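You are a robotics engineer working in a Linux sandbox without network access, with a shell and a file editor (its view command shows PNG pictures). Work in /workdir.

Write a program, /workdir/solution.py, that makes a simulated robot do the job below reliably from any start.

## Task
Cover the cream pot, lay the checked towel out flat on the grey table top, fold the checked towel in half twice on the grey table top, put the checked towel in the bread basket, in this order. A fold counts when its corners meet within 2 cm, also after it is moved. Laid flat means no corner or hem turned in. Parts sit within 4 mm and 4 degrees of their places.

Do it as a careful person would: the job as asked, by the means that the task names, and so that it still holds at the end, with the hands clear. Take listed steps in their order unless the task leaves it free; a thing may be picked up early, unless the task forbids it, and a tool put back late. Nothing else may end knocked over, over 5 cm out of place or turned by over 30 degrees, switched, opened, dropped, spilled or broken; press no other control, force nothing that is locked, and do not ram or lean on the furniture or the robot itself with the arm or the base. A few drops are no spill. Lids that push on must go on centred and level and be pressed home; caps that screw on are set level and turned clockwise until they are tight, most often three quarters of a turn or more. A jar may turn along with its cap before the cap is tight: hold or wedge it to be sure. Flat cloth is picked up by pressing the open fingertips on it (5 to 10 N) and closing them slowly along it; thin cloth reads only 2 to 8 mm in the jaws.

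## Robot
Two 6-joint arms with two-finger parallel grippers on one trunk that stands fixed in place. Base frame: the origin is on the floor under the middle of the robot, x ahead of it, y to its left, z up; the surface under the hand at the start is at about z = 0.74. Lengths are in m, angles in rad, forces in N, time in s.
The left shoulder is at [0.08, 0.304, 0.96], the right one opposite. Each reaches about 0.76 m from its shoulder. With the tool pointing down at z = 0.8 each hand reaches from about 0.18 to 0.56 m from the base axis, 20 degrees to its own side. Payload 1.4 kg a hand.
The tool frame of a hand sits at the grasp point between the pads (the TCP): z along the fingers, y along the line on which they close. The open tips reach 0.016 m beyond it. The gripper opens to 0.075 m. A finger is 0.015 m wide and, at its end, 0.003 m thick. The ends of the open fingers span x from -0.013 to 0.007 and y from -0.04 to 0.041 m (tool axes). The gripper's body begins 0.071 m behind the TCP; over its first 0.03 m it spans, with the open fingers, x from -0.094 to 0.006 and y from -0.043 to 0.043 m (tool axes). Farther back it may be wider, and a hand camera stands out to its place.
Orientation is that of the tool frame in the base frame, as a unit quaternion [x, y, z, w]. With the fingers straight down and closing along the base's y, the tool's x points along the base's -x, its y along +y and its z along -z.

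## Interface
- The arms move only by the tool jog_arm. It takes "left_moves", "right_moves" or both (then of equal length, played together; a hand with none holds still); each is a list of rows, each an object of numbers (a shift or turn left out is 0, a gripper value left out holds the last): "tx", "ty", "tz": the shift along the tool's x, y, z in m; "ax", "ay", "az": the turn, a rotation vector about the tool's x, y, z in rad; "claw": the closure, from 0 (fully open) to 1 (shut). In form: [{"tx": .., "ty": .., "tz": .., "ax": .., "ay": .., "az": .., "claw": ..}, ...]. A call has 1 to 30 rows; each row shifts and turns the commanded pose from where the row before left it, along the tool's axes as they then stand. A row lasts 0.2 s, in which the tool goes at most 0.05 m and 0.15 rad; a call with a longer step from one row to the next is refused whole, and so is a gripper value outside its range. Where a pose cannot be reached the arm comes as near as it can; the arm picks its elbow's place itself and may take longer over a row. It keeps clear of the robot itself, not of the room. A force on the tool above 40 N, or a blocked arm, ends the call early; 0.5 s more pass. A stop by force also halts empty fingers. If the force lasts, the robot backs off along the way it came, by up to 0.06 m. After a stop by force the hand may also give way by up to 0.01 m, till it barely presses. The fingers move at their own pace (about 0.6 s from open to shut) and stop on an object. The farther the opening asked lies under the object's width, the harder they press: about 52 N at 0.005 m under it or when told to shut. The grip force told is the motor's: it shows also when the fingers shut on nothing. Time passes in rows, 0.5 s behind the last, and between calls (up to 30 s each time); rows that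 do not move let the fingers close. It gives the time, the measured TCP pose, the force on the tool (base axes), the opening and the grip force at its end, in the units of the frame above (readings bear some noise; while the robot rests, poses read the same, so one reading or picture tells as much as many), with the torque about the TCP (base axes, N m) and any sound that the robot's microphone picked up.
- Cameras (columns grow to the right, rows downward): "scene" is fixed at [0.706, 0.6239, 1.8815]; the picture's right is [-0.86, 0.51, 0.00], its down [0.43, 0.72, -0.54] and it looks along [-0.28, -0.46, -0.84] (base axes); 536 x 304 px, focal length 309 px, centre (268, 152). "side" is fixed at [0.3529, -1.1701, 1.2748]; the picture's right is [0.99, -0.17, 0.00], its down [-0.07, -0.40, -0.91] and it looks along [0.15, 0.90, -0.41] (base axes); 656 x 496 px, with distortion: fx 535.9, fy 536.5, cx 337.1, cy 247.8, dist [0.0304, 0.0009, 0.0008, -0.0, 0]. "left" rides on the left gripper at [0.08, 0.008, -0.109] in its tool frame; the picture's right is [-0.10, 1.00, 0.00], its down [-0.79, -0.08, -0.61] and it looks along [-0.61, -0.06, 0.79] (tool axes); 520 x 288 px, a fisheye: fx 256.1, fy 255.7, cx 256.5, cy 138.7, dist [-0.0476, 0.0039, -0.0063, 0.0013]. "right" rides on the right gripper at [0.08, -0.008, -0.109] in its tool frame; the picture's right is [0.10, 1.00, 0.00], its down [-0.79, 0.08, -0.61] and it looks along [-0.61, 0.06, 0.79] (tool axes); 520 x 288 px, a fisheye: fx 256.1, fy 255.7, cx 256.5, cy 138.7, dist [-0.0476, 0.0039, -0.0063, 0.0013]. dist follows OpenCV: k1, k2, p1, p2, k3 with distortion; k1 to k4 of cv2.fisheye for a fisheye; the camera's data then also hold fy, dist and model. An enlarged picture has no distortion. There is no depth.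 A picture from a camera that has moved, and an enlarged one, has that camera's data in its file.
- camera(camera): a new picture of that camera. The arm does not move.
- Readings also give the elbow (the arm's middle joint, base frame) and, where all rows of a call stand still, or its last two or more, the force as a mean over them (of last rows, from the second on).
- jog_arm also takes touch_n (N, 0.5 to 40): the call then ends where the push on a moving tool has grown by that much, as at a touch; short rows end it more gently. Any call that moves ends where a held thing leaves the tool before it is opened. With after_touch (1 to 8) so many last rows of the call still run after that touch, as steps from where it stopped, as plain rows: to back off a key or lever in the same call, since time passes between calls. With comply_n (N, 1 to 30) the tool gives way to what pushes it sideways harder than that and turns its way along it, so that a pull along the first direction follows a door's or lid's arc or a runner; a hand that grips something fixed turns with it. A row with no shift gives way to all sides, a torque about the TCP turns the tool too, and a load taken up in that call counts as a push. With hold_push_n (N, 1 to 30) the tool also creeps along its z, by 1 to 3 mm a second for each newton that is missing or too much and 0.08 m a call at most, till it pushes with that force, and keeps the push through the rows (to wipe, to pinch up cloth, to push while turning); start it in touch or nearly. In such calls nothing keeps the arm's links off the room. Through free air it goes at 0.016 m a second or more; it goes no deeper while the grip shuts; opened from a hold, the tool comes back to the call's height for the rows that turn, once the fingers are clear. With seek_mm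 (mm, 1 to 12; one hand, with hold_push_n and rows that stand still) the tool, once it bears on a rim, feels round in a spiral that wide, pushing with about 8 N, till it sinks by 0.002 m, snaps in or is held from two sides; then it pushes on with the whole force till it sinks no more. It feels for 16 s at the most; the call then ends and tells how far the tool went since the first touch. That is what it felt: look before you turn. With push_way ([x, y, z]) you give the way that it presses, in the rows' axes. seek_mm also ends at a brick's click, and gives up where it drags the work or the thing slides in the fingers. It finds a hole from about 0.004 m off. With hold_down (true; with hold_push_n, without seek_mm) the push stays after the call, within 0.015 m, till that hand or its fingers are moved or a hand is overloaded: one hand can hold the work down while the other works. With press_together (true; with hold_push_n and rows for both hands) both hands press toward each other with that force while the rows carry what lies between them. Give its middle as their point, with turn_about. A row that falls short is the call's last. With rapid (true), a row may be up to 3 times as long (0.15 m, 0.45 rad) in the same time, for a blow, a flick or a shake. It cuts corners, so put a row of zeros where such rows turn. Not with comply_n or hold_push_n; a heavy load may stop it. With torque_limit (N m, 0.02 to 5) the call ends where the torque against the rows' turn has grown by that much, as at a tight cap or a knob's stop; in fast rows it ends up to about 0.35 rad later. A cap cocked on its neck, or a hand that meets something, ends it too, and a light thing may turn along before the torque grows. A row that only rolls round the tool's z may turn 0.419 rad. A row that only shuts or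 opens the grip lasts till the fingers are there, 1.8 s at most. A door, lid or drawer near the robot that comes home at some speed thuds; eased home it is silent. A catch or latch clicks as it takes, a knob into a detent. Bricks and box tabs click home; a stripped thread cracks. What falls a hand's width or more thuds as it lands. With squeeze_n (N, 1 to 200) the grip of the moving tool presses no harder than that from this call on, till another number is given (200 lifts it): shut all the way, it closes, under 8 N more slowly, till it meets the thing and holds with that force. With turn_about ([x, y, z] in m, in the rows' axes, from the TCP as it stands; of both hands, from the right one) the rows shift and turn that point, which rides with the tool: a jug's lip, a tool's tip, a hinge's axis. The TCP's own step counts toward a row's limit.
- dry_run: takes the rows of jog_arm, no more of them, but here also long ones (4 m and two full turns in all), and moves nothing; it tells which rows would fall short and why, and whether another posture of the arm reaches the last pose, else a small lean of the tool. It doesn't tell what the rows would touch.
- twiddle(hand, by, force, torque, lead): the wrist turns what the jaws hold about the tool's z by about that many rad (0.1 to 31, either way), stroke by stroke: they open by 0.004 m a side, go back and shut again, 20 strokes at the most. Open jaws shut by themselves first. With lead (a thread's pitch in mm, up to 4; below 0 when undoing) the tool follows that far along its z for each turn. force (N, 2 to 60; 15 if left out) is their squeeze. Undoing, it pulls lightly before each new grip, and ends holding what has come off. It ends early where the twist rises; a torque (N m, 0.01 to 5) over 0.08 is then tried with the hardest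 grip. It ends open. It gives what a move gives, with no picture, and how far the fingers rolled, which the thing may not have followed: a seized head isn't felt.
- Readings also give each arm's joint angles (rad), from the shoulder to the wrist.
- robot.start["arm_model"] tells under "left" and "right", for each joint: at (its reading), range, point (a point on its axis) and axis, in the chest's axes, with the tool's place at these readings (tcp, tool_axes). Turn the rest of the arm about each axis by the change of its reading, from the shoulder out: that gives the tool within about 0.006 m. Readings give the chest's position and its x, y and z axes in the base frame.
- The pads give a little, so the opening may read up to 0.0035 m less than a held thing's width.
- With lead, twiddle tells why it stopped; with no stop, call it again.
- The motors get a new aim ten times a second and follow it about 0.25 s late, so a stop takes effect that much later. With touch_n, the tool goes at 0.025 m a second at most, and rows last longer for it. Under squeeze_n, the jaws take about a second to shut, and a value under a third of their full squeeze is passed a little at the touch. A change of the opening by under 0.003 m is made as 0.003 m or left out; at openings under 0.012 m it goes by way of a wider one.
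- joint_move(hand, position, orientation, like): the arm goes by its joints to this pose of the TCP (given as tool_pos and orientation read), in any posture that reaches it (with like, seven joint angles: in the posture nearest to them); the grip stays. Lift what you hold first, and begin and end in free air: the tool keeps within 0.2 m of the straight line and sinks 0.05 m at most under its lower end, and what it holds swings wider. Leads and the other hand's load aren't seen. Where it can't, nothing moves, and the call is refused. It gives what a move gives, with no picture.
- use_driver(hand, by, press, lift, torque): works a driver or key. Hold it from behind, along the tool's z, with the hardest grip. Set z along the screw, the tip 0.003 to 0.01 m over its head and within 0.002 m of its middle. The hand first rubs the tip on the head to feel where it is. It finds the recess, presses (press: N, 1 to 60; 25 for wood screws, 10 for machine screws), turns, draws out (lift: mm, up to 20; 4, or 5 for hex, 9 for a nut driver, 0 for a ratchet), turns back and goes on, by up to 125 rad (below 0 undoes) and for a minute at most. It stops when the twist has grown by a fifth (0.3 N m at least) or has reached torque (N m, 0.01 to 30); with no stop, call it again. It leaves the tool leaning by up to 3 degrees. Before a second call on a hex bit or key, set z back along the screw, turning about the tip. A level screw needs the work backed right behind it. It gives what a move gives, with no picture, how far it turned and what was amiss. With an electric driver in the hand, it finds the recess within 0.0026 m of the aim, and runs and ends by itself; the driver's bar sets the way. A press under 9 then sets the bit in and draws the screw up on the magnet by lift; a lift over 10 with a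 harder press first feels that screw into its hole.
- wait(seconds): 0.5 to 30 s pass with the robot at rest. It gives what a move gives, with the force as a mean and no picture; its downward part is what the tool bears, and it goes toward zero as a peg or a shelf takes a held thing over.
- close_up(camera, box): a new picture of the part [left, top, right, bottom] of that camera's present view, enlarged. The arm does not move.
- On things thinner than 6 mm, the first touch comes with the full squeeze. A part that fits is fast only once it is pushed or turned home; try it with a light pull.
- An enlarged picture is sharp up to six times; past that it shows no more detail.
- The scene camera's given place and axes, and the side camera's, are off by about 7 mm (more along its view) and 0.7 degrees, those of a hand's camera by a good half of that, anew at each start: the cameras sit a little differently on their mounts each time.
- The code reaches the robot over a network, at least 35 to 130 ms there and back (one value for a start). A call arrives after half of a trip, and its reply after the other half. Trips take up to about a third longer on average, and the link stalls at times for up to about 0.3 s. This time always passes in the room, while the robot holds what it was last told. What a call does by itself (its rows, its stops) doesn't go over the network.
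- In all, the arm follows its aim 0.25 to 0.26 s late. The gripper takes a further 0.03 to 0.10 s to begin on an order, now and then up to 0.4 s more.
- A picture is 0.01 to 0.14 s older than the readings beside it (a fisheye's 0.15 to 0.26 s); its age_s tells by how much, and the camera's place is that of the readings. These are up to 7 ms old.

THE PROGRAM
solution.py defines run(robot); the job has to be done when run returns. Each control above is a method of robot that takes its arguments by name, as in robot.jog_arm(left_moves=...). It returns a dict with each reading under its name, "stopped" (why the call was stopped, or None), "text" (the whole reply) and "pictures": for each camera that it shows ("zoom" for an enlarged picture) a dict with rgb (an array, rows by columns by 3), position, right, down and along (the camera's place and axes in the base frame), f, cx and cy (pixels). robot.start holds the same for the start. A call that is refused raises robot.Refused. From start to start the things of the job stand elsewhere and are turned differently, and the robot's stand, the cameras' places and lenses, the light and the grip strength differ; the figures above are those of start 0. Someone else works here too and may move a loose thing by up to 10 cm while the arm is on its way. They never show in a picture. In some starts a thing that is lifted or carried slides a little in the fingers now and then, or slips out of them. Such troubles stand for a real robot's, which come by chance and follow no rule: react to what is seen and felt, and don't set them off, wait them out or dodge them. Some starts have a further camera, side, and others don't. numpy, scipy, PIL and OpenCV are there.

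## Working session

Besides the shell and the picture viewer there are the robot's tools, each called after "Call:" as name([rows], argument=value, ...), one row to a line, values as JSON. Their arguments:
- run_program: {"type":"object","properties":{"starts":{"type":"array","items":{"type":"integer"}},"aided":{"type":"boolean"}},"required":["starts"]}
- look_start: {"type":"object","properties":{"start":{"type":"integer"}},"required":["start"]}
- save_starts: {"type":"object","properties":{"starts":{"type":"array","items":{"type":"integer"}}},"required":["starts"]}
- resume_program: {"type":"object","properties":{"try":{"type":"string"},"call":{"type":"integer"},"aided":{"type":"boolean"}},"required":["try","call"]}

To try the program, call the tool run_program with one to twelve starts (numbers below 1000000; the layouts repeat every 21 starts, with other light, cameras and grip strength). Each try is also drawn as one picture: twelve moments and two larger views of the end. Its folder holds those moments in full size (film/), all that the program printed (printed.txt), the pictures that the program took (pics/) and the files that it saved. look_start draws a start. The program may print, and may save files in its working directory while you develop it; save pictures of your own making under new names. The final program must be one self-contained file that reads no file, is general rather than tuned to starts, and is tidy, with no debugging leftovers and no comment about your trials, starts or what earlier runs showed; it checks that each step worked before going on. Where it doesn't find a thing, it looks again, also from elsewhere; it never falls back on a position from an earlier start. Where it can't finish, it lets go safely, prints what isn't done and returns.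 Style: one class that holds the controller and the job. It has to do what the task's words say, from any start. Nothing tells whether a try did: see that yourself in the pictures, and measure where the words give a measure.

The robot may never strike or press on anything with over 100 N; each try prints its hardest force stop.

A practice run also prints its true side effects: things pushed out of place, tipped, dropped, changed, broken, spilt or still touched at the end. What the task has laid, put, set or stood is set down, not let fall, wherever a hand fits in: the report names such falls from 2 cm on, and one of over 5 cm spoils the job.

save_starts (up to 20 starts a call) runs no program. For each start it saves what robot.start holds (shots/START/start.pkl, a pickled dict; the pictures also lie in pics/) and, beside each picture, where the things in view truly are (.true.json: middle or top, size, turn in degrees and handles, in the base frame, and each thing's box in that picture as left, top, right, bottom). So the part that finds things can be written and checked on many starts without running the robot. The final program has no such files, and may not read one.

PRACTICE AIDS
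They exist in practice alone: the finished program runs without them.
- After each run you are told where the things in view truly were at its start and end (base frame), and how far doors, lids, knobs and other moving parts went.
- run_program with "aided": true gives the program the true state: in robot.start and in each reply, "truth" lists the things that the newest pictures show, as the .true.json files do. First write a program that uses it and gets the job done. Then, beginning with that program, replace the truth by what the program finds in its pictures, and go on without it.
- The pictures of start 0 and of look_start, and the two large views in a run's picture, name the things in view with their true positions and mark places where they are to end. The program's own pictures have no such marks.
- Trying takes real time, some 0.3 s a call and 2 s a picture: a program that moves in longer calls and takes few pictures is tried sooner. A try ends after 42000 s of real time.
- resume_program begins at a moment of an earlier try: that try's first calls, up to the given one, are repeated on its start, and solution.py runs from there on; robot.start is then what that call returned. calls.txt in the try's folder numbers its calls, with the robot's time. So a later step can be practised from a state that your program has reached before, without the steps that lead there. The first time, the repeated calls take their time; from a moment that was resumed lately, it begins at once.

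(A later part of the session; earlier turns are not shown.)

View /workdir/tmp/m1.png

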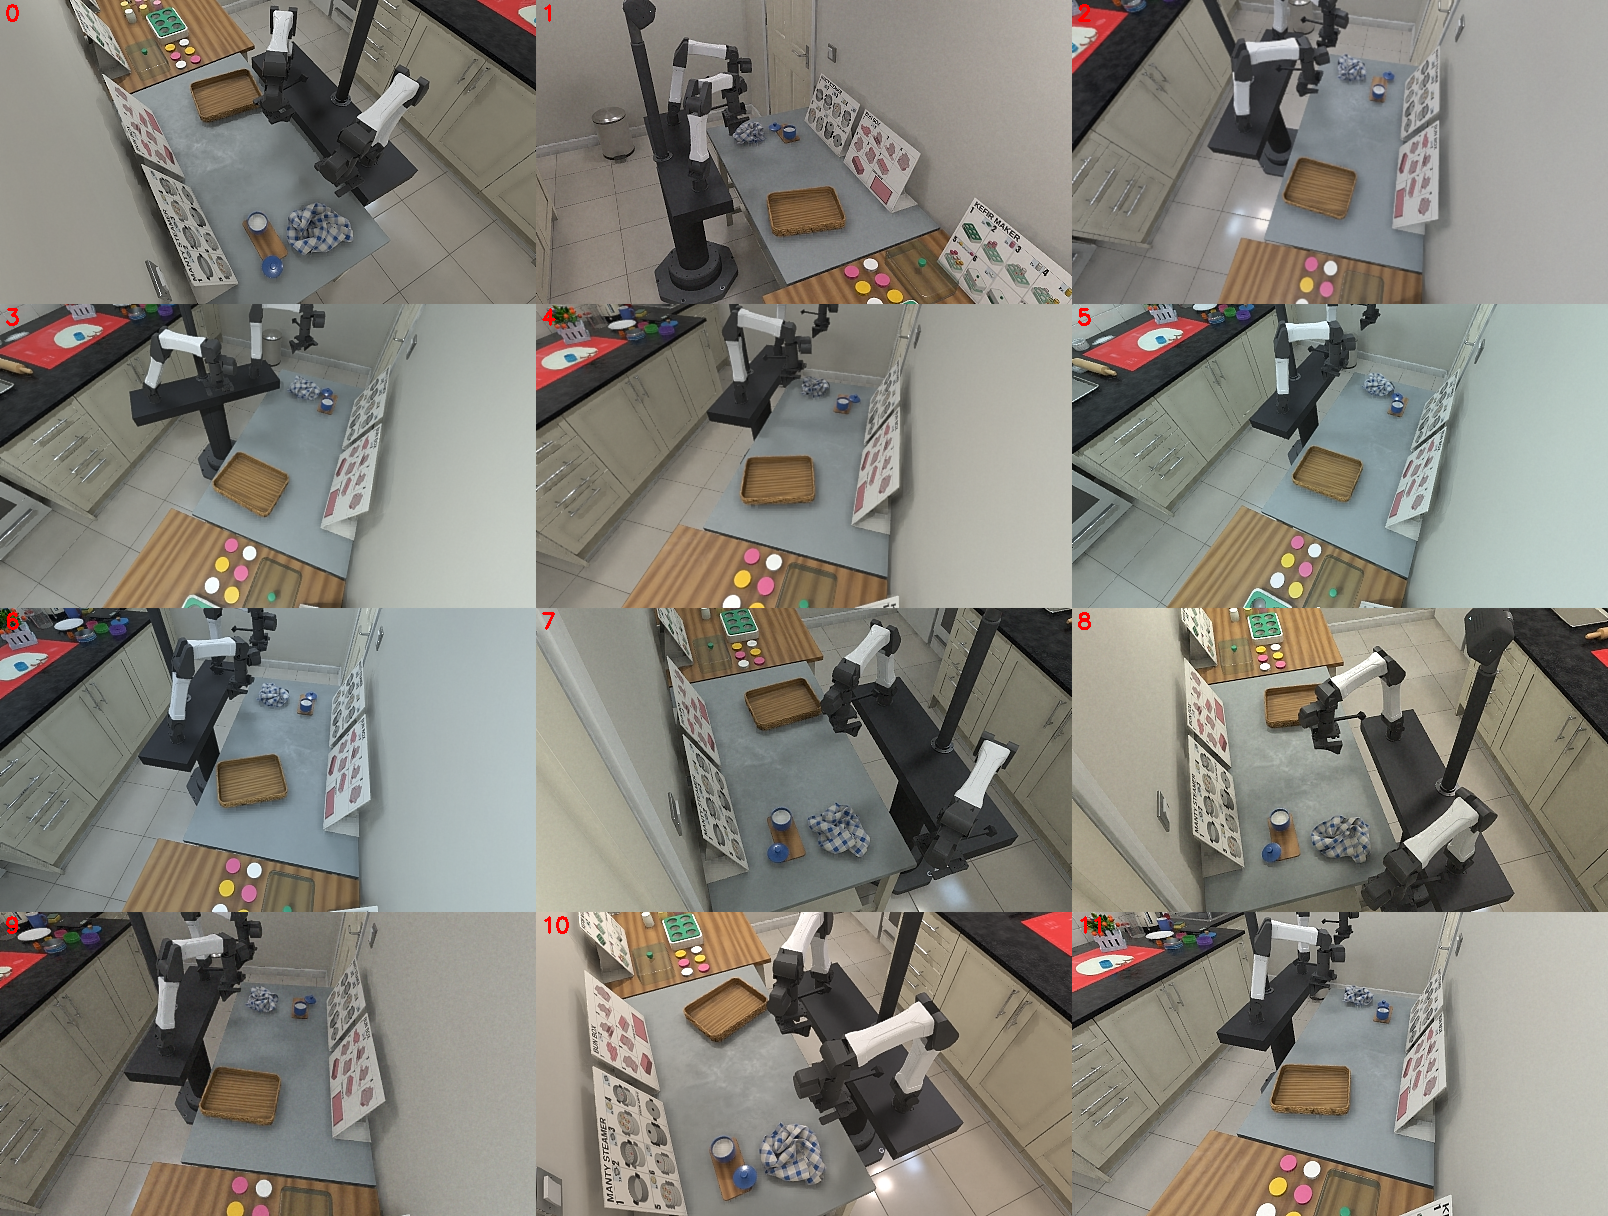

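```bash
cd /workdir; cat > tmp/ls_truth.py <<'E'
import json,glob,pickle,numpy as np
np.set_printoptions(precision=3,suppress=True,linewidth=200)
for s in range(40):
    th={}
    for f in glob.glob(f'shots/{s}/pics/*.true.json'):
        for t in json.load(open(f))['things']: th[t['name']]=t
    d=pickle.load(open(f'shots/{s}/start.pkl','rb'))
    T=th['grey table top']; a=np.radians(T['yaw']+90); R=np.array([[np.cos(a),np.sin(a)],[-np.sin(a),np.cos(a)]])
    f=lambda p:R@(np.array(p[:2])-T['top'][:2])
    L=th['sour cream lid']
    sh=np.array([0.06,0.3])
    print(s,T['top'][:2],T['yaw'],'lid',f(L['centre']),L['tilt'],'r%.2f'%np.linalg.norm(L['centre'][:2]-sh),'pot',f(th['sour cream pot']['centre']) if 'sour cream pot' in th else None,'tow',f(th['checked towel']['centre']),'bask',f(th['basket']['top']),th['basket']['yaw']-T['yaw'],'side',d['pictures']['side']['position'].round(1),d['pictures']['side']['f'], [k for k in th if k not in ('sour cream lid','checked towel','grey table top','basket','sour cream pot','serving board','bread basket')])
E
python3 tmp/ls_truth.py
```

```text
0 [0.485, -0.025] -90.0 lid [0.079 0.461] 13 r0.52 pot [0.05  0.305] tow [-0.145  0.427] bask [-0.14  -0.338] -9.0 side [ 0.4 -1.2  1.3] 535.9 []
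1 [0.585, -0.225] -90.0 lid [0.01  0.421] 0 r0.55 pot [0.049 0.305] tow [-0.156  0.422] bask [-0.134 -0.293] -14.0 side [ 0.7 -1.3  1.4] 654.6 []
2 [0.635, -0.175] -90.0 lid [0.099 0.465] 10 r0.67 pot [0.05  0.305] tow [-0.141  0.473] bask [-0.152 -0.321] -6.0 side [0.8 1.3 1.3] 676.9 []
3 [0.573, 0.396] -45.0 lid [0.023 0.444] 0 r0.48 pot [0.049 0.305] tow [-0.141  0.424] bask [-0.16  -0.362] -8.0 side [-1.   0.3  1.3] 676.9 []
4 [0.535, -0.375] -90.0 lid [0.112 0.41 ] 11 r0.64 pot [0.05  0.305] tow [-0.159  0.476] bask [-0.134 -0.312] 17.0 side [ 0.3 -1.5  1.2] 538.6 []
5 [0.585, -0.225] -90.0 lid [0.022 0.423] 0 r0.56 pot None tow [-0.143  0.489] bask [-0.144 -0.294] 1.0 side [ 0.  -1.3  1.3] 455.5 []
6 [0.585, -0.125] -90.0 lid [0.071 0.429] 0 r0.60 pot [0.05  0.305] tow [-0.174  0.387] bask [-0.144 -0.27 ] 22.0 side [0.5 1.4 1.3] 676.9 []
7 [0.585, -0.225] -90.0 lid [0.096 0.417] 0 r0.63 pot [0.05  0.305] tow [-0.143  0.401] bask [-0.135 -0.3  ] 3.0 side [ 0.3 -1.4  1.2] 536.9 []
8 [0.535, -0.375] -90.0 lid [0.106 0.417] 14 r0.64 pot [0.05  0.305] tow [-0.17   0.428] bask [-0.14  -0.313] -6.0 side [ 0.2 -1.5  1.3] 487.3 []
9 [0.585, -0.125] -90.0 lid [0.11  0.428] 12 r0.64 pot [0.05  0.305] tow [-0.186  0.392] bask [-0.175 -0.298] -3.0 side [ 0.2 -1.3  1.1] 521.0 []
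10 [0.585, -0.125] -90.0 lid [0.015 0.408] 0 r0.54 pot [0.05  0.305] tow [-0.155  0.395] bask [-0.14  -0.328] 23.0 side [ 0.5 -1.6  1.5] 676.9 []
11 [0.585, -0.225] -90.0 lid [0.037 0.435] 0 r0.57 pot [0.05  0.305] tow [-0.145  0.495] bask [-0.146 -0.335] 13.0 side [0.5 1.3 1.5] 676.9 []
12 [0.535, -0.075] -90.0 lid [0.07  0.416] 0 r0.55 pot [0.05  0.305] tow [-0.133  0.42 ] bask [-0.162 -0.36 ] 8.0 side [0.5 1.  1.4] 629.7 []
13 [0.535, -0.175] -90.0 lid [0.044 0.436] 0 r0.52 pot [0.05  0.305] tow [-0.162  0.403] bask [-0.144 -0.272] -6.0 side [0.6 1.  1.2] 676.9 []
14 [0.585, -0.025] -90.0 lid [0.108 0.421] 13 r0.64 pot [0.05  0.305] tow [-0.18   0.455] bask [-0.175 -0.299] -2.0 side [-0.9  1.   1.7] 676.9 []
15 [0.485, -0.125] -90.0 lid [0.012 0.461] 13 r0.44 pot [0.05  0.305] tow [-0.18   0.497] bask [-0.181 -0.277] 0.0 side [ 0.2 -1.3  1.1] 497.5 []
16 [0.585, -0.025] -90.0 lid [0.06  0.457] 15 r0.60 pot [0.05  0.305] tow [-0.14   0.387] bask [-0.145 -0.297] -20.0 side [0.6 1.1 1.4] 667.6 []
17 [0.585, -0.225] -90.0 lid [0.11  0.404] 12 r0.65 pot [0.05  0.305] tow [-0.126  0.445] bask [-0.144 -0.361] -13.0 side [ 0.3 -1.4  1.3] 546.0 []
18 [0.485, -0.125] -90.0 lid [0.108 0.403] 13 r0.53 pot [0.05  0.305] tow [-0.135  0.493] bask [-0.14  -0.389] -9.0 side [0.7 1.3 1.6] 676.9 []
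19 [0.535, -0.175] -90.0 lid [0.108 0.451] 12 r0.58 pot [0.05  0.305] tow [-0.167  0.456] bask [-0.156 -0.337] 1.0 side [ 0.2 -1.3  1.3] 499.5 []
20 [0.585, -0.125] -90.0 lid [0.07  0.422] 0 r0.60 pot [0.05  0.305] tow [-0.125  0.469] bask [-0.172 -0.323] 3.0 side [0.5 1.4 1.2] 676.9 []
21 [0.485, -0.025] -90.0 lid [0.079 0.461] 13 r0.52 pot [0.05  0.305] tow [-0.145  0.427] bask [-0.14  -0.338] -9.0 side [0.7 1.1 1.2] 676.9 []
22 [0.585, -0.225] -90.0 lid [0.01  0.421] 0 r0.55 pot None tow [-0.156  0.422] bask [-0.135 -0.293] -14.0 side [ 0.5 -1.4  1.1] 529.8 []
23 [0.635, -0.175] -90.0 lid [0.099 0.465] 10 r0.67 pot None tow [-0.141  0.473] bask [-0.152 -0.321] -6.0 side [0.8 1.  1.3] 676.9 []
24 [0.573, 0.396] -45.0 lid [0.023 0.444] 0 r0.48 pot [0.049 0.305] tow [-0.141  0.424] bask [-0.16  -0.362] -8.0 side [-0.2  1.2  1.4] 652.6 []
25 [0.535, -0.375] -90.0 lid [0.112 0.41 ] 11 r0.64 pot [0.05  0.305] tow [-0.159  0.476] bask [-0.134 -0.312] 17.0 side [-0.4 -2.1  1.4] 676.9 []
26 [0.585, -0.225] -90.0 lid [0.022 0.423] 0 r0.56 pot [0.05  0.305] tow [-0.143  0.489] bask [-0.144 -0.294] 1.0 side [ 0.7 -1.3  1.4] 495.1 []
27 [0.585, -0.125] -90.0 lid [0.071 0.429] 0 r0.60 pot [0.05  0.305] tow [-0.174  0.387] bask [-0.144 -0.27 ] 22.0 side [ 0.6 -1.3  1.3] 558.2 []
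28 [0.585, -0.225] -90.0 lid [0.096 0.417] 0 r0.63 pot [0.05  0.305] tow [-0.143  0.401] bask [-0.135 -0.3  ] 4.0 side [0.7 1.3 1.3] 676.9 []
29 [0.535, -0.375] -90.0 lid [0.106 0.417] 14 r0.64 pot [0.05  0.305] tow [-0.17   0.428] bask [-0.14  -0.313] -6.0 side [-0.1 -1.4  1.3] 445.3 []
30 [0.585, -0.125] -90.0 lid [0.11  0.428] 12 r0.64 pot [0.05  0.305] tow [-0.186  0.392] bask [-0.175 -0.298] -3.0 side [ 0.2 -1.3  1.1] 522.1 []
31 [0.585, -0.125] -90.0 lid [0.015 0.408] 0 r0.54 pot [0.05  0.305] tow [-0.155  0.395] bask [-0.14  -0.328] 23.0 side [ 0.2 -1.3  1.2] 530.9 []
32 [0.585, -0.225] -90.0 lid [0.037 0.435] 0 r0.57 pot [0.05  0.305] tow [-0.145  0.495] bask [-0.146 -0.335] 13.0 side [0.8 0.9 1.4] 676.9 []
33 [0.535, -0.075] -90.0 lid [0.07  0.416] 0 r0.55 pot [0.05  0.305] tow [-0.133  0.419] bask [-0.162 -0.361] 8.0 side [-0.4  0.7  1.3] 605.3 []
34 [0.535, -0.175] -90.0 lid [0.044 0.436] 0 r0.52 pot [0.05  0.305] tow [-0.162  0.403] bask [-0.144 -0.272] -6.0 side [ 0.2 -1.3  1.2] 486.0 []
35 [0.585, -0.025] -90.0 lid [0.108 0.421] 13 r0.64 pot [0.05  0.305] tow [-0.18   0.455] bask [-0.175 -0.299] -2.0 side [0.  1.  1.2] 658.4 []
36 [0.485, -0.125] -90.0 lid [0.012 0.461] 13 r0.44 pot [0.05  0.305] tow [-0.18   0.497] bask [-0.181 -0.277] 0.0 side [ 0.6 -1.3  1.1] 676.9 []
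37 [0.585, -0.025] -90.0 lid [0.06  0.457] 15 r0.60 pot [0.05  0.305] tow [-0.14   0.387] bask [-0.145 -0.297] -20.0 side [0.7 1.1 1.3] 676.9 []
38 [0.585, -0.225] -90.0 lid [0.11  0.404] 12 r0.65 pot [0.05  0.305] tow [-0.126  0.445] bask [-0.144 -0.361] -13.0 side [0.8 1.2 1.4] 676.9 []
39 [0.485, -0.125] -90.0 lid [0.108 0.403] 13 r0.53 pot [0.05  0.305] tow [-0.135  0.493] bask [-0.14  -0.389] -9.0 side [ 0.4 -1.3  1.1] 499.0 []
```

```bash
cd /workdir; cat > solution.py <<'E'
import numpy as np, time, pickle, os
from scipy.spatial.transform import Rotation as Rot
np.set_printoptions(precision=4,suppress=True,linewidth=200)
def proj(p,X):
    d=np.array(X)-p['position']; z=d@p['along']
    return np.array([p['cx']+p['f']*(d@p['right'])/z,p['cy']+p['f']*(d@p['down'])/z])
def run(robot):
    print(os.getcwd(), [a for a in dir(robot) if not a.startswith('_')])
    st=robot.start
    th={t['name']:t for t in st['truth']} if isinstance(st['truth'],list) else st['truth']
    print(th)
    log=[]
    def call(n,**k):
        t=time.time(); r=getattr(robot,n)(**k); log.append((n,k,r))
        print('>>',n,round(time.time()-t,2),r.get('time_s'),r['stopped'],list(r.get('pictures',{})))
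        return r
    for cam in ('scene','side'):
        p=st['pictures'][cam]; H,W=p['rgb'].shape[:2]
        for nm,z in (('sour cream lid',6),('checked towel',4)):
            u=proj(p,th[nm]['centre'])
            r=call('close_up',camera=cam,box=[int(u[0]-W/z/2),int(u[1]-H/z/2),int(u[0]+W/z/2),int(u[1]+H/z/2)])
            print(r['text'],{k:(v.shape if k=='rgb' else v) for k,v in r['pictures']['zoom'].items()})
    def move(h,r,P,R):
        p0=np.array(r[h+'_tool_pos']); R0=Rot.from_quat(r[h+'_orientation'])
        rv=(R0.inv()*R).as_rotvec(); n=int(max(np.linalg.norm(P-p0)/0.04,np.linalg.norm(rv)/0.12))+1
        rows=[]
        for i in range(n):
            Ri=R0*Rot.from_rotvec(rv*i/n); t=Ri.inv().apply((P-p0)/n)
            rows.append(dict(tx=t[0],ty=t[1],tz=t[2],ax=rv[0]/n,ay=rv[1]/n,az=rv[2]/n))
        r=call('jog_arm',**{h+'_moves':rows})
        print(P,np.array(r[h+'_tool_pos'])-P,np.degrees((Rot.from_quat(r[h+'_orientation'])*R.inv()).as_rotvec()),r[h+'_force'])
        return r
    D=Rot.from_quat([0,1,0,0])
    L=np.array(th['sour cream lid']['centre']); P=np.array(th['sour cream pot']['centre'])
    r=move('left',st,L+[0,0,0.15],D); print(r['text']); print(r.keys())
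    for i in range(3):
        r=call('jog_arm',left_moves=[{}]); print(r['left_tool_pos'],r['left_orientation'],r['left_force'])
    r=move('left',r,L+[0,0,0.07],D)
    call('close_up',camera='left',box=[130,0,390,200])
    r=move('left',r,P+[0,0,0.09],D)
    z=call('close_up',camera='left',box=[130,0,390,200]); print(z['text'],{k:(v.shape if k=='rgb' else v) for k,v in z['pictures']['zoom'].items()})
    z=call('camera',camera='left'); print(z['text'],z.keys())
    z=call('dry_run',left_moves=[{'tx':-0.3}]); print(z)
    z=call('wait',seconds=2); print(z['text'])
    pickle.dump(log,open('log.pkl','wb'))
E
```

```text
(no output)
```

Call:
run_program(starts=[0], aided=true)

```text
start 0: the program ran to its end; ended at 10 s after 15 calls; force stops 0; side effects: none; picture: runs/003_start0/film.png
truly, at the start (base frame, m): sour cream lid middle [0.564, 0.436, 0.765], turned 175.0 degrees; checked towel middle [0.34, 0.402, 0.764], its own corners [[0.261, 0.333, 0.741], [0.258, 0.469, 0.741], [0.307, 0.421, 0.779], [0.361, 0.315, 0.741]], 23% lying open; grey table top top [0.485, -0.025, 0.74], turned -90.0 degrees; basket top [0.345, -0.363, 0.745], turned -99.0 degrees; sour cream pot middle [0.535, 0.28, 0.775], turned -90.0 degrees; serving board middle [0.535, 0.33, 0.744], turned -90.0 degrees; bread basket middle [0.345, -0.363, 0.762], turned -99.0 degrees
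truly, at the end (base frame, m): sour cream lid middle [0.564, 0.436, 0.765], turned 175.0 degrees; checked towel middle [0.34, 0.402, 0.764], its own corners [[0.261, 0.333, 0.741], [0.258, 0.469, 0.741], [0.307, 0.421, 0.779], [0.361, 0.315, 0.741]], 23% lying open; grey table top top [0.485, -0.025, 0.74], turned -90.0 degrees; basket top [0.345, -0.363, 0.745], turned -99.0 degrees; sour cream pot middle [0.535, 0.28, 0.775], turned -90.0 degrees; serving board middle [0.535, 0.33, 0.744], turned -90.0 degrees; steamer leaflet middle [0.764, 0.21, 0.883], turned -90.0 degrees; bread basket middle [0.345, -0.363, 0.762], turned -99.0 degrees
 'text', 'taken', 'truth', 'pictures'])
>> dry_run 0.33 None None []
{'stopped': None, 'text': 'left hand would fall short: row 1 (row 1: joint 4 at its end (1 is at the shoulder); short by 0.299 m and 0.0 rad; no clear posture reaches the last pose from here)', 'left hand would fall short': 'row 1 (row 1: joint 4 at its end (1 is at the shoulder); short by 0.299 m and 0.0 rad; no clear posture reaches the last pose from here)', 'truth': [{'name': 'sour cream lid', 'centre': [0.564, 0.436, 0.765], 'size': [0.074, 0.074, 0.038], 'yaw': 175.0, 'tilt': 13, 'foot_top_z': [0.737, 0.792]}, {'name': 'checked towel', 'centre': [0.34, 0.402, 0.764], 'corners': [[0.261, 0.333, 0.741], [0.42, 0.313, 0.755], [0.455, 0.452, 0.77], [0.264, 0.504, 0.761]], 'top_z': 0.813, 'own_corners': [[0.261, 0.333, 0.741], [0.258, 0.469, 0.741], [0.307, 0.421, 0.779], [0.361, 0.315, 0.741]], 'lies_open': 0.23}, {'name': 'grey table top', 'top': [0.485, -0.025, 0.74], 'size': [1.19, 0.69], 'yaw': -90.0}, {'name': 'basket', 'top': [0.345, -0.363, 0.745], 'size': [0.225, 0.295], 'yaw': -99.0}, {'name': 'sour cream pot', 'centre': [0.535, 0.28, 0.775], 'size':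 [0.074, 0.074, 0.055], 'yaw': -90.0, 'tilt': 0, 'foot_top_z': [0.748, 0.803]}, {'name': 'serving board', 'centre': [0.535, 0.33, 0.744], 'size': [0.19, 0.094, 0.008], 'yaw': -90.0, 'tilt': 0, 'foot_top_z': [0.74, 0.748]}, {'name': 'steamer leaflet', 'centre': [0.764, 0.21, 0.883], 'size': [0.42, 0.145, 0.287], 'yaw': -90.0, 'tilt': 0, 'foot_top_z': [0.74, 1.027]}, {'name': 'bread basket', 'centre': [0.345, -0.363, 0.762], 'size': [0.235, 0.305, 0.045], 'yaw': -99.0, 'tilt': 0, 'foot_top_z': [0.74, 0.785]}], 'pictures': {}}
>> wait 4.58 9.6 None []
time_s: 9.6
left_tool_pos: [0.5269, 0.2936, 0.8578]
left_orientation: [0.003, 1.0, -0.001, -0.01]
left_force: [5.6, -0.9, -0.6]
left_mean force: [4.96, 0.03, 0.01]
left_ft_torque: [-0.04, 0.03, 0.0]
left_grip_width: 0.0749
left_grip_force: 0.0
left_joint angles: [0.012, 1.211, 0.0, 0.422, 1.525, 1.569, 0.007]
left_elbow: [0.3269, 0.297, 1.0528]
right_tool_pos: [0.2718, 0.0144, 0.983]
right_orientation: [-0.003, 1.0, 0.003, -0.001]
right_force: [-0.1, -0.8, 0.1]
right_mean force: [-0.05, -0.09, 0.02]
right_ft_torque: [-0.02, 0.01, -0.01]
right_grip_width: 0.0749
right_grip_force: 0.1
right_joint angles: [0.887, 0.536, 0.0, 1.129, 1.471, 1.566, 0.881]
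right_elbow: [0.158, -0.1801, 1.1871]
chest position: [-0.0002, 0.0, 0.9599]
chest axes: [[1.0, 0.0, 0.0], [0.0, 1.0, 0.0], [0.0, 0.0, 1.0]]
```

```bash
cd /workdir; ls -R runs; cat runs/003_start0/calls.txt; cut -c1-420 runs/003_start0/printed.txt | head -90
```

```text
runs:
003_start0

runs/003_start0:
calls.txt
film
film.png
log.pkl
pics
printed.txt
solution.py

runs/003_start0/film:
00_0s.png
01_0s.png
02_0s.png
03_5s.png
04_5s.png
05_5s.png
06_5s.png
07_5s.png
08_5s.png
09_10s.png
10_10s.png
11_10s.png

runs/003_start0/pics:
000_left.json
000_left.png
000_right.json
000_right.png
000_scene.json
000_scene.png
000_side.json
000_side.png
001_zoom.json
001_zoom.png
002_zoom.json
002_zoom.png
003_zoom.json
003_zoom.png
004_zoom.json
004_zoom.png
011_zoom.json
011_zoom.png
013_zoom.json
013_zoom.png
014_left.json
014_left.png
1 0.1 s close_up
2 0.1 s close_up
3 0.2 s close_up
4 0.2 s close_up
5 2.2 s jog_arm
6 3.0 s jog_arm
7 3.7 s jog_arm
8 4.5 s jog_arm
9 5.5 s jog_arm
10 5.5 s close_up
11 6.9 s jog_arm
12 7.0 s close_up
13 7.0 s camera
14 7.1 s dry_run
15 9.6 s wait
/workdir/runs/003_start0 ['Refused', 'start']
{'sour cream lid': {'name': 'sour cream lid', 'centre': [0.564, 0.436, 0.765], 'size': [0.074, 0.074, 0.038], 'yaw': 175.0, 'tilt': 13, 'foot_top_z': [0.737, 0.792]}, 'checked towel': {'name': 'checked towel', 'centre': [0.34, 0.402, 0.764], 'corners': [[0.261, 0.333, 0.741], [0.42, 0.313, 0.755], [0.455, 0.452, 0.77], [0.264, 0.504, 0.761]], 'top_z': 0.813, 'own_corners': [[0.261, 0.333, 0.741], [0.258, 0.469, 0.741
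>> close_up 0.77 None None ['zoom']
6.02 times; it has an f, cx and cy of its own {'position': array([0.706 , 0.6239, 1.8815]), 'right': array([-0.8577,  0.5141,  0.    ]), 'down': array([ 0.4322,  0.721 , -0.5416]), 'along': array([-0.2785, -0.4645, -0.8406]), 'f': 1862.5, 'cx': 228.9, 'cy': -558.7, 'age_s': 0.049, 'rgb': (304, 536, 3)}
>> close_up 0.66 None None ['zoom']
4.00 times; it has an f, cx and cy of its own {'position': array([0.706 , 0.6239, 1.8815]), 'right': array([-0.8577,  0.5141,  0.    ]), 'down': array([ 0.4322,  0.721 , -0.5416]), 'along': array([-0.2785, -0.4645, -0.8406]), 'f': 1237.1, 'cx': 52.0, 'cy': -156.0, 'age_s': 0.042, 'rgb': (304, 536, 3)}
>> close_up 1.17 None None ['zoom']
6.02 times; it has an f, cx and cy of its own {'position': array([ 0.3529, -1.1701,  1.2748]), 'right': array([ 0.986 , -0.1666,  0.    ]), 'down': array([-0.0684, -0.4047, -0.9119]), 'along': array([ 0.1519,  0.8991, -0.4105]), 'f': 3225.6, 'cx': 445.8, 'cy': 634.1, 'age_s': 0.03, 'rgb': (502, 656, 3)}
>> close_up 0.91 None None ['zoom']
4.01 times; it has an f, cx and cy of its own {'position': array([ 0.3529, -1.1701,  1.2748]), 'right': array([ 0.986 , -0.1666,  0.    ]), 'down': array([-0.0684, -0.4047, -0.9119]), 'along': array([ 0.1519,  0.8991, -0.4105]), 'f': 2150.9, 'cx': 692.5, 'cy': 478.2, 'age_s': 0.024, 'rgb': (502, 656, 3)}
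>> jog_arm 3.97 2.2 None []
[0.564 0.436 0.915] [-0.0905 -0.0254  0.0205] [ 0.      0.9167 -0.4584] [4.7, 0.2, 1.8]
time_s: 2.2
left_tool_pos: [0.4735, 0.4106, 0.9355]
left_orientation: [0.004, 1.0, 0.0, -0.008]
left_force: [4.7, 0.2, 1.8]
left_ft_torque: [-0.02, 0.05, 0.02]
left_grip_width: 0.0749
left_grip_force: 0.0
left_joint angles: [-0.236, 0.904, 0.0, 0.7, 1.553, 1.576, -0.241]
left_elbow: [0.281, 0.3531, 1.123]
left hand out of reach, approached as far as the arm can: row 7 (row 7: joint 4 at its end (1 is at the shoulder); short by 0.018 m and 0.0 rad)
right_tool_pos: [0.2719, 0.0144, 0.983]
right_orientation: [-0.003, 1.0, 0.003, -0.001]
right_force: [0.5, -0.5, 0.6]
right_ft_torque: [0.02, -0.01, 0.01]
right_grip_width: 0.0749
right_grip_force: 0.0
right_joint angles: [0.887, 0.536, 0.0, 1.129, 1.471, 1.566, 0.88]
right_elbow: [0.158, -0.1801, 1.1871]
left joints allow a turn about the tool's z of: [1.745, -2.269]
chest position: [-0.0002, 0.0, 0.9599]
chest axes: [[1.0, 0.0, 0.0], [0.0, 1.0, 0.0], [0.0, 0.0, 1.0]]
dict_keys(['stopped', 'text', 'time_s', 'left_tool_pos', 'left_orientation', 'left_force', 'left_ft_torque', 'left_grip_width', 'left_grip_force', 'left_joint angles', 'left_elbow', 'left hand out of reach, approached as far as the arm can', 'right_tool_pos', 'right_orientation', 'right_force', 'right_ft_torque', 'right_grip_width', 'right_grip_force', 'right_joint angles', 'right_elbow', "left joints allow a turn ab
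>> jog_arm 1.58 3.0 None []
[0.4768, 0.4118, 0.9352] [0.002, 1.0, 0.003, -0.001] [2.4, 1.5, 0.5]
>> jog_arm 1.79 3.7 None []
[0.4767, 0.4118, 0.9352] [0.002, 1.0, 0.003, -0.001] [3.3, 0.8, 2.0]
>> jog_arm 1.31 4.5 None []
[0.4766, 0.4118, 0.9351] [0.002, 1.0, 0.003, -0.001] [3.1, 0.9, 1.0]
>> jog_arm 1.72 5.5 None []
[0.564 0.436 0.835] [-0.0685 -0.018   0.0734] [ 0.3438 -0.1146 -0.2292] [4.1, 0.9, 1.1]
>> close_up 1.52 None None ['zoom']
>> jog_arm 2.69 6.9 None []
[0.535 0.28  0.865] [-0.0094  0.015  -0.005 ] [-0.1146  1.2605 -0.3438] [5.2, 0.8, -0.1]
>> close_up 1.16 None None ['zoom']
1.55 times; it has an f, cx and cy of its own {'position': array([0.448 , 0.3034, 0.9692]), 'right': array([ 0.1035,  0.9947, -0.0028]), 'down': array([ 0.8032, -0.0819,  0.59  ]), 'along': array([ 0.5866, -0.0634, -0.8073]), 'f': 397.0, 'cx': 250.8, 'cy': 345.1, 'age_s': 0.196, 'rgb': (520, 520, 3)}
>> camera 0.96 None None ['left']
taken dict_keys(['stopped', 'text', 'taken', 'truth', 'pictures'])
>> dry_run 0.33 None None []
{'stopped': None, 'text': 'left hand would fall short: row 1 (row 1: joint 4 at its end (1 is at the shoulder); short by 0.299 m and 0.0 rad; no clear posture reaches the last pose from here)', 'left hand would fall short': 'row 1 (row 1: joint 4 at its end (1 is at the shoulder); short by 0.299 m and 0.0 rad; no clear posture reaches the last pose from here)', 'truth': [{'name': 'sour cream lid', 'centre': [0.564, 0
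>> wait 4.58 9.6 None []
time_s: 9.6
left_tool_pos: [0.5269, 0.2936, 0.8578]
left_orientation: [0.003, 1.0, -0.001, -0.01]
left_force: [5.6, -0.9, -0.6]
left_mean force: [4.96, 0.03, 0.01]
left_ft_torque: [-0.04, 0.03, 0.0]
left_grip_width: 0.0749
left_grip_force: 0.0
left_joint angles: [0.012, 1.211, 0.0, 0.422, 1.525, 1.569, 0.007]
left_elbow: [0.3269, 0.297, 1.0528]
right_tool_pos: [0.2718, 0.0144, 0.983]
right_orientation: [-0.003, 1.0, 0.003, -0.001]
right_force: [-0.1, -0.8, 0.1]
right_mean force: [-0.05, -0.09, 0.02]
right_ft_torque: [-0.02, 0.01, -0.01]
right_grip_width: 0.0749
right_grip_force: 0.1
right_joint angles: [0.887, 0.536, 0.0, 1.129, 1.471, 1.566, 0.881]
right_elbow: [0.158, -0.1801, 1.1871]
chest position: [-0.0002, 0.0, 0.9599]
chest axes: [[1.0, 0.0, 0.0], [0.0, 1.0, 0.0], [0.0, 0.0, 1.0]]
```

View /workdir/runs/003_start0/film.png

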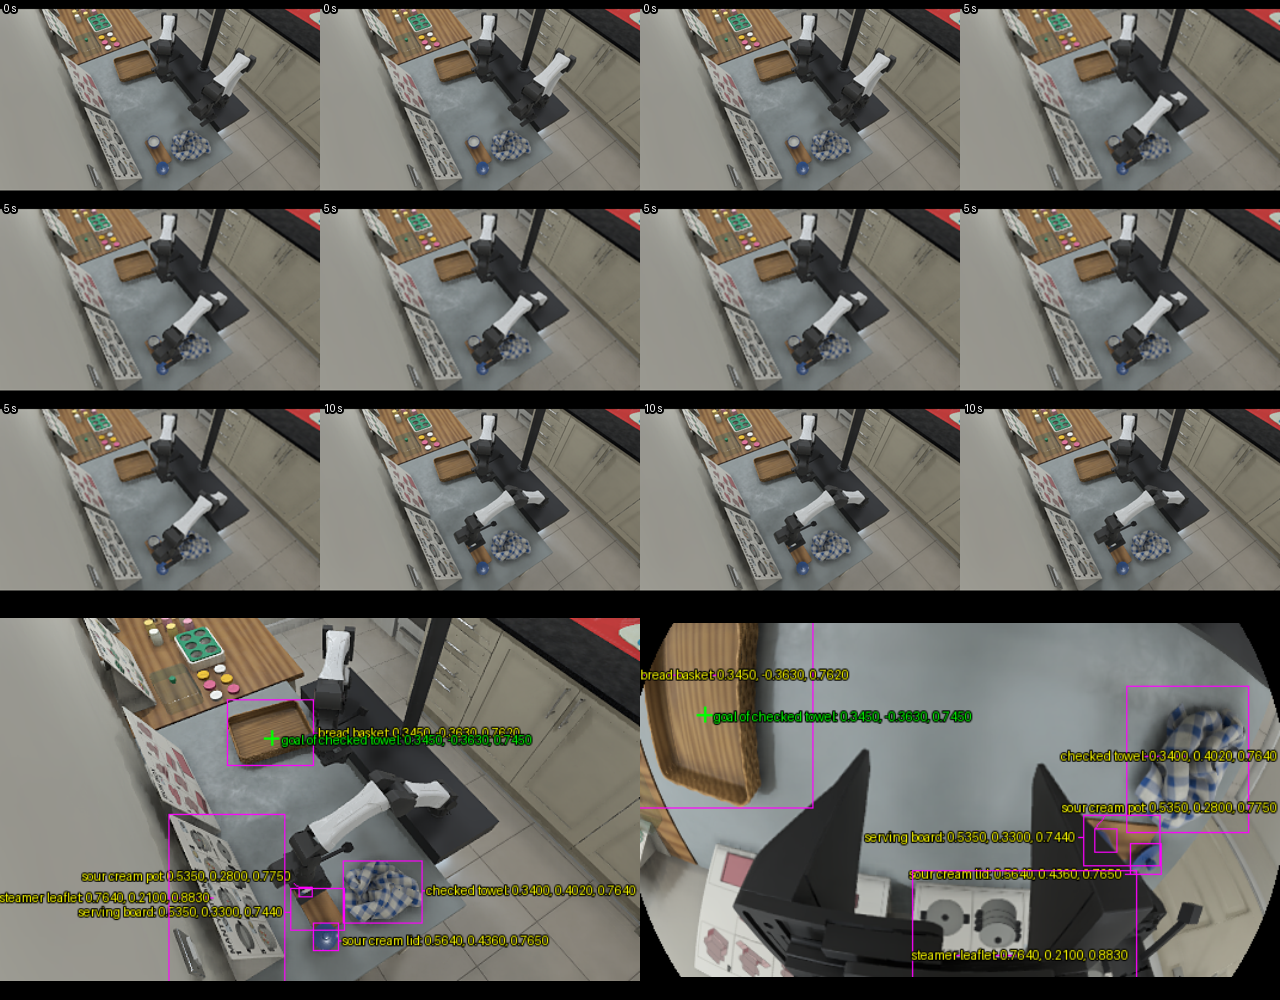

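```bash
cd /workdir; cat > mont.py <<'E'
import sys,cv2,numpy as np,os
def mont(fs,out,cols=3,w=520,h=None):
    ims=[]
    for f in fs:
        im=cv2.imread(f) if isinstance(f,str) else f
        s=w/im.shape[1]
        if h: s=min(s,h/im.shape[0])
        im=cv2.resize(im,None,fx=s,fy=s,interpolation=cv2.INTER_AREA if s<1 else cv2.INTER_CUBIC)[:,:w].copy()
        if isinstance(f,str): cv2.putText(im,'/'.join(f.replace('runs/','').replace('pics/','').split('/')[-2:])[:-4],(3,12),0,0.42,(0,0,255),1)
        ims.append(im)
    rows=[]
    for i in range(0,len(ims),cols):
        H=max(a.shape[0] for a in ims[i:i+cols]); r=np.zeros((H,w*cols,3),np.uint8)
        for j,a in enumerate(ims[i:i+cols]): r[:a.shape[0],j*w:j*w+a.shape[1]]=a
        rows.append(r)
    cv2.imwrite(out,np.vstack(rows))
if __name__=='__main__':
    mont(sys.argv[3:],'tmp/m.png',int(sys.argv[1]),int(sys.argv[2]))
E
python3 mont.py 2 640 runs/003_start0/pics/*zoom.png
```

```text
(no output)
```

View /workdir/tmp/m.png

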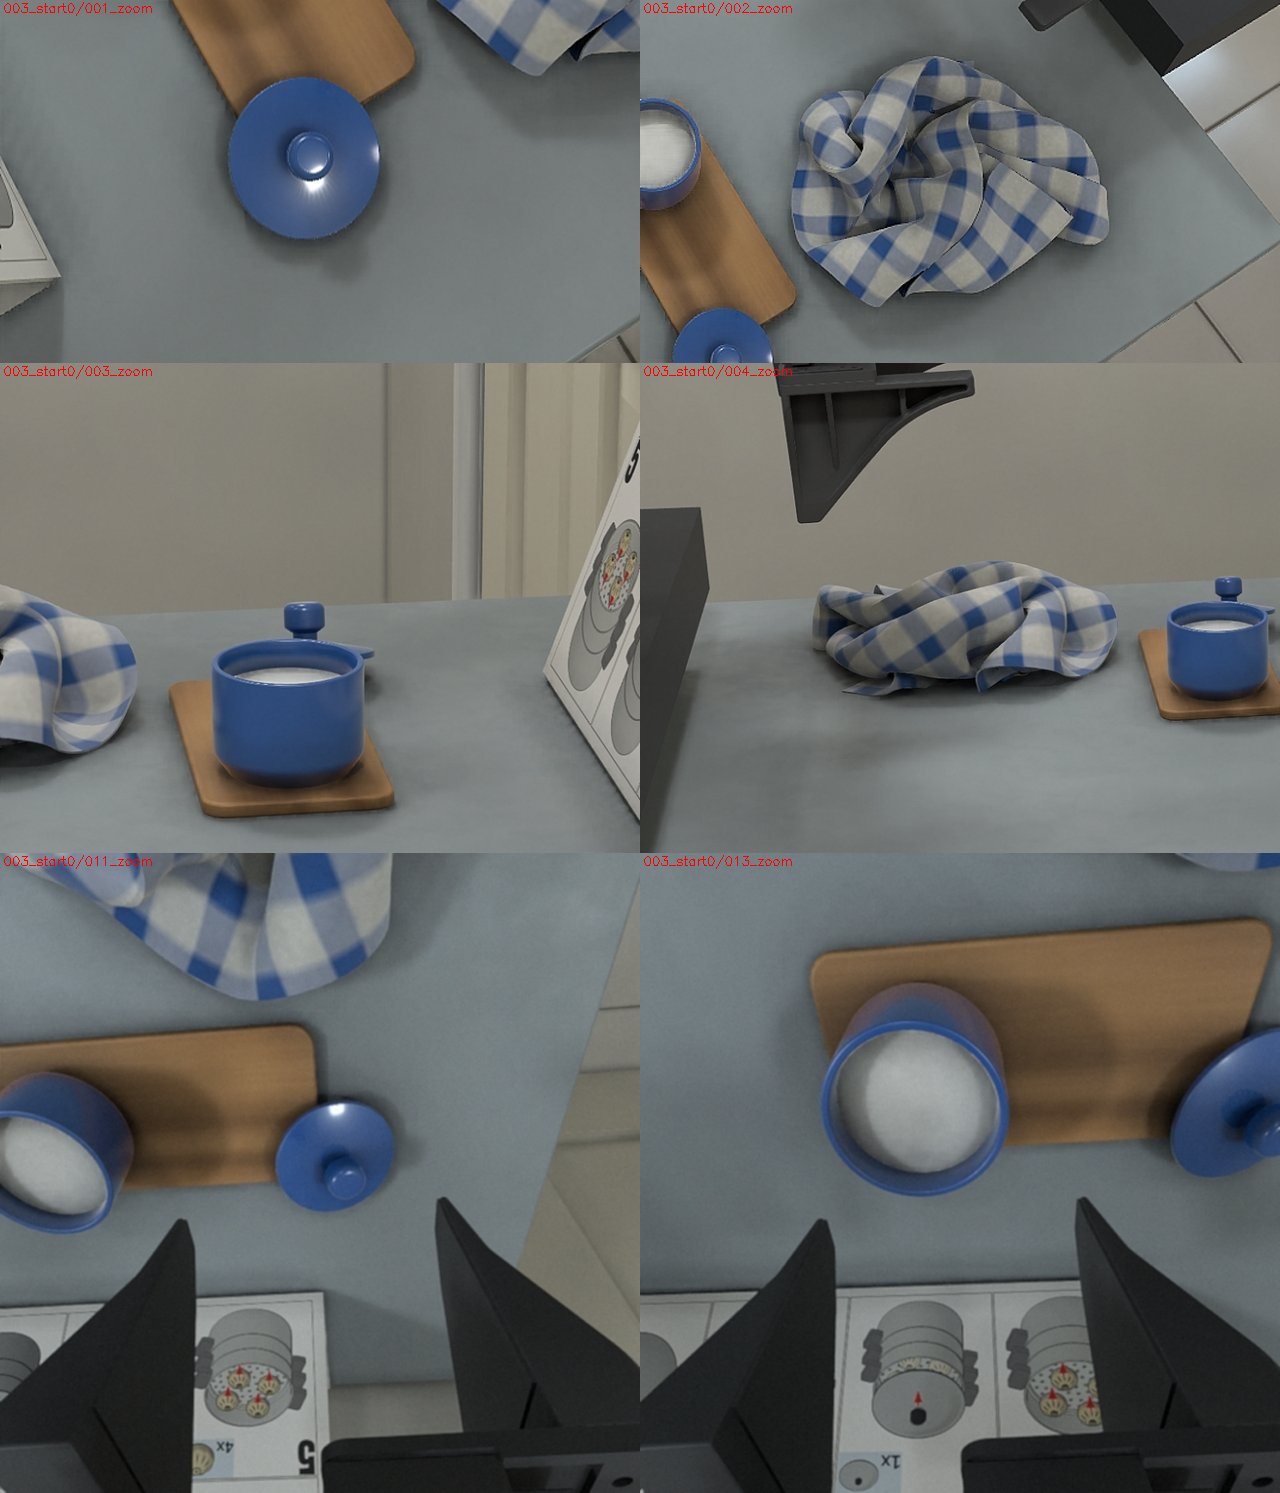

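```bash
cd /workdir
cat > tmp/kin0.py <<'E'
import pickle,numpy as np
from scipy.spatial.transform import Rotation as Rot
np.set_printoptions(precision=4,suppress=True,linewidth=200)
for s in (0,3,4):
  d=pickle.load(open(f'shots/{s}/start.pkl','rb'))
  for h in ('left','right'):
    m=d['arm_model'][h]
    R=np.eye(3);t=np.zeros(3);P=[];A=[]
    for a,p,ax in zip(m['at'],m['point'],m['axis']):
        p=np.array(p);ax=np.array(ax)
        P.append(R@p+t);A.append(R@ax)
        Q=Rot.from_rotvec(-a*ax).as_matrix()
        t=t+R@(p-Q@p);R=R@Q
    print(s,h);print(np.hstack([P,A])[[0,1,3,4,5,6]] if s==0 else np.array(P)[[3,4,6]].ravel());print(R@m['tcp']+t,(R@np.array(m['tool_axes']).T).T.ravel())
E
python3 tmp/kin0.py
```

```text
0 left
[[ 0.06    0.3    -0.0409  0.      0.     -1.    ]
 [ 0.0799  0.3     0.      0.0001  1.      0.    ]
 [ 0.08    0.3     0.264   0.0001  1.     -0.    ]
 [ 0.0199  0.3     0.509   0.0001  1.      0.    ]
 [-0.0196  0.3     0.583  -1.      0.0002  0.0002]
 [ 0.02    0.2647  0.5829  0.0002  1.      0.0001]]
[0.0639 0.1337 0.5829] [ 1.     -0.0002 -0.0002  0.0003 -0.0001  1.     -0.0002 -1.     -0.0001]
0 right
[[ 0.06   -0.3    -0.0409  0.      0.      1.    ]
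 [ 0.08   -0.3    -0.      0.      1.      0.    ]
 [ 0.08   -0.2999  0.264   0.      1.     -0.    ]
 [ 0.02   -0.2999  0.509   0.      1.      0.    ]
 [-0.0195 -0.3     0.583   1.     -0.     -0.0001]
 [ 0.02   -0.2646  0.583   0.      1.     -0.0001]]
[ 0.064  -0.1337  0.5829] [ 1.     -0.     -0.0002 -0.0002 -0.0001 -1.      0.      1.     -0.0001]
3 left
[0.08   0.3    0.264  0.0199 0.3    0.509  0.0199 0.2647 0.5831]
[0.0639 0.1337 0.5831] [ 1.      0.0001  0.0002 -0.0001  0.0001  1.      0.0001 -1.      0.0001]
3 right
[ 0.08   -0.2999  0.264   0.02   -0.2999  0.5091  0.0201 -0.2646  0.5831]
[ 0.0641 -0.1337  0.5831] [ 1.     -0.      0.0001  0.0001  0.     -1.      0.      1.      0.0001]
4 left
[0.08   0.2999 0.264  0.02   0.3    0.509  0.02   0.2648 0.5831]
[0.0641 0.1338 0.5831] [ 1.      0.     -0.0001  0.     -0.0001  1.      0.     -1.     -0.0001]
4 right
[ 0.08   -0.3     0.264   0.02   -0.2999  0.509   0.0199 -0.2648  0.583 ]
[ 0.0639 -0.1337  0.583 ] [ 1.     -0.0001 -0.     -0.0001  0.     -1.      0.      1.      0.    ]
```

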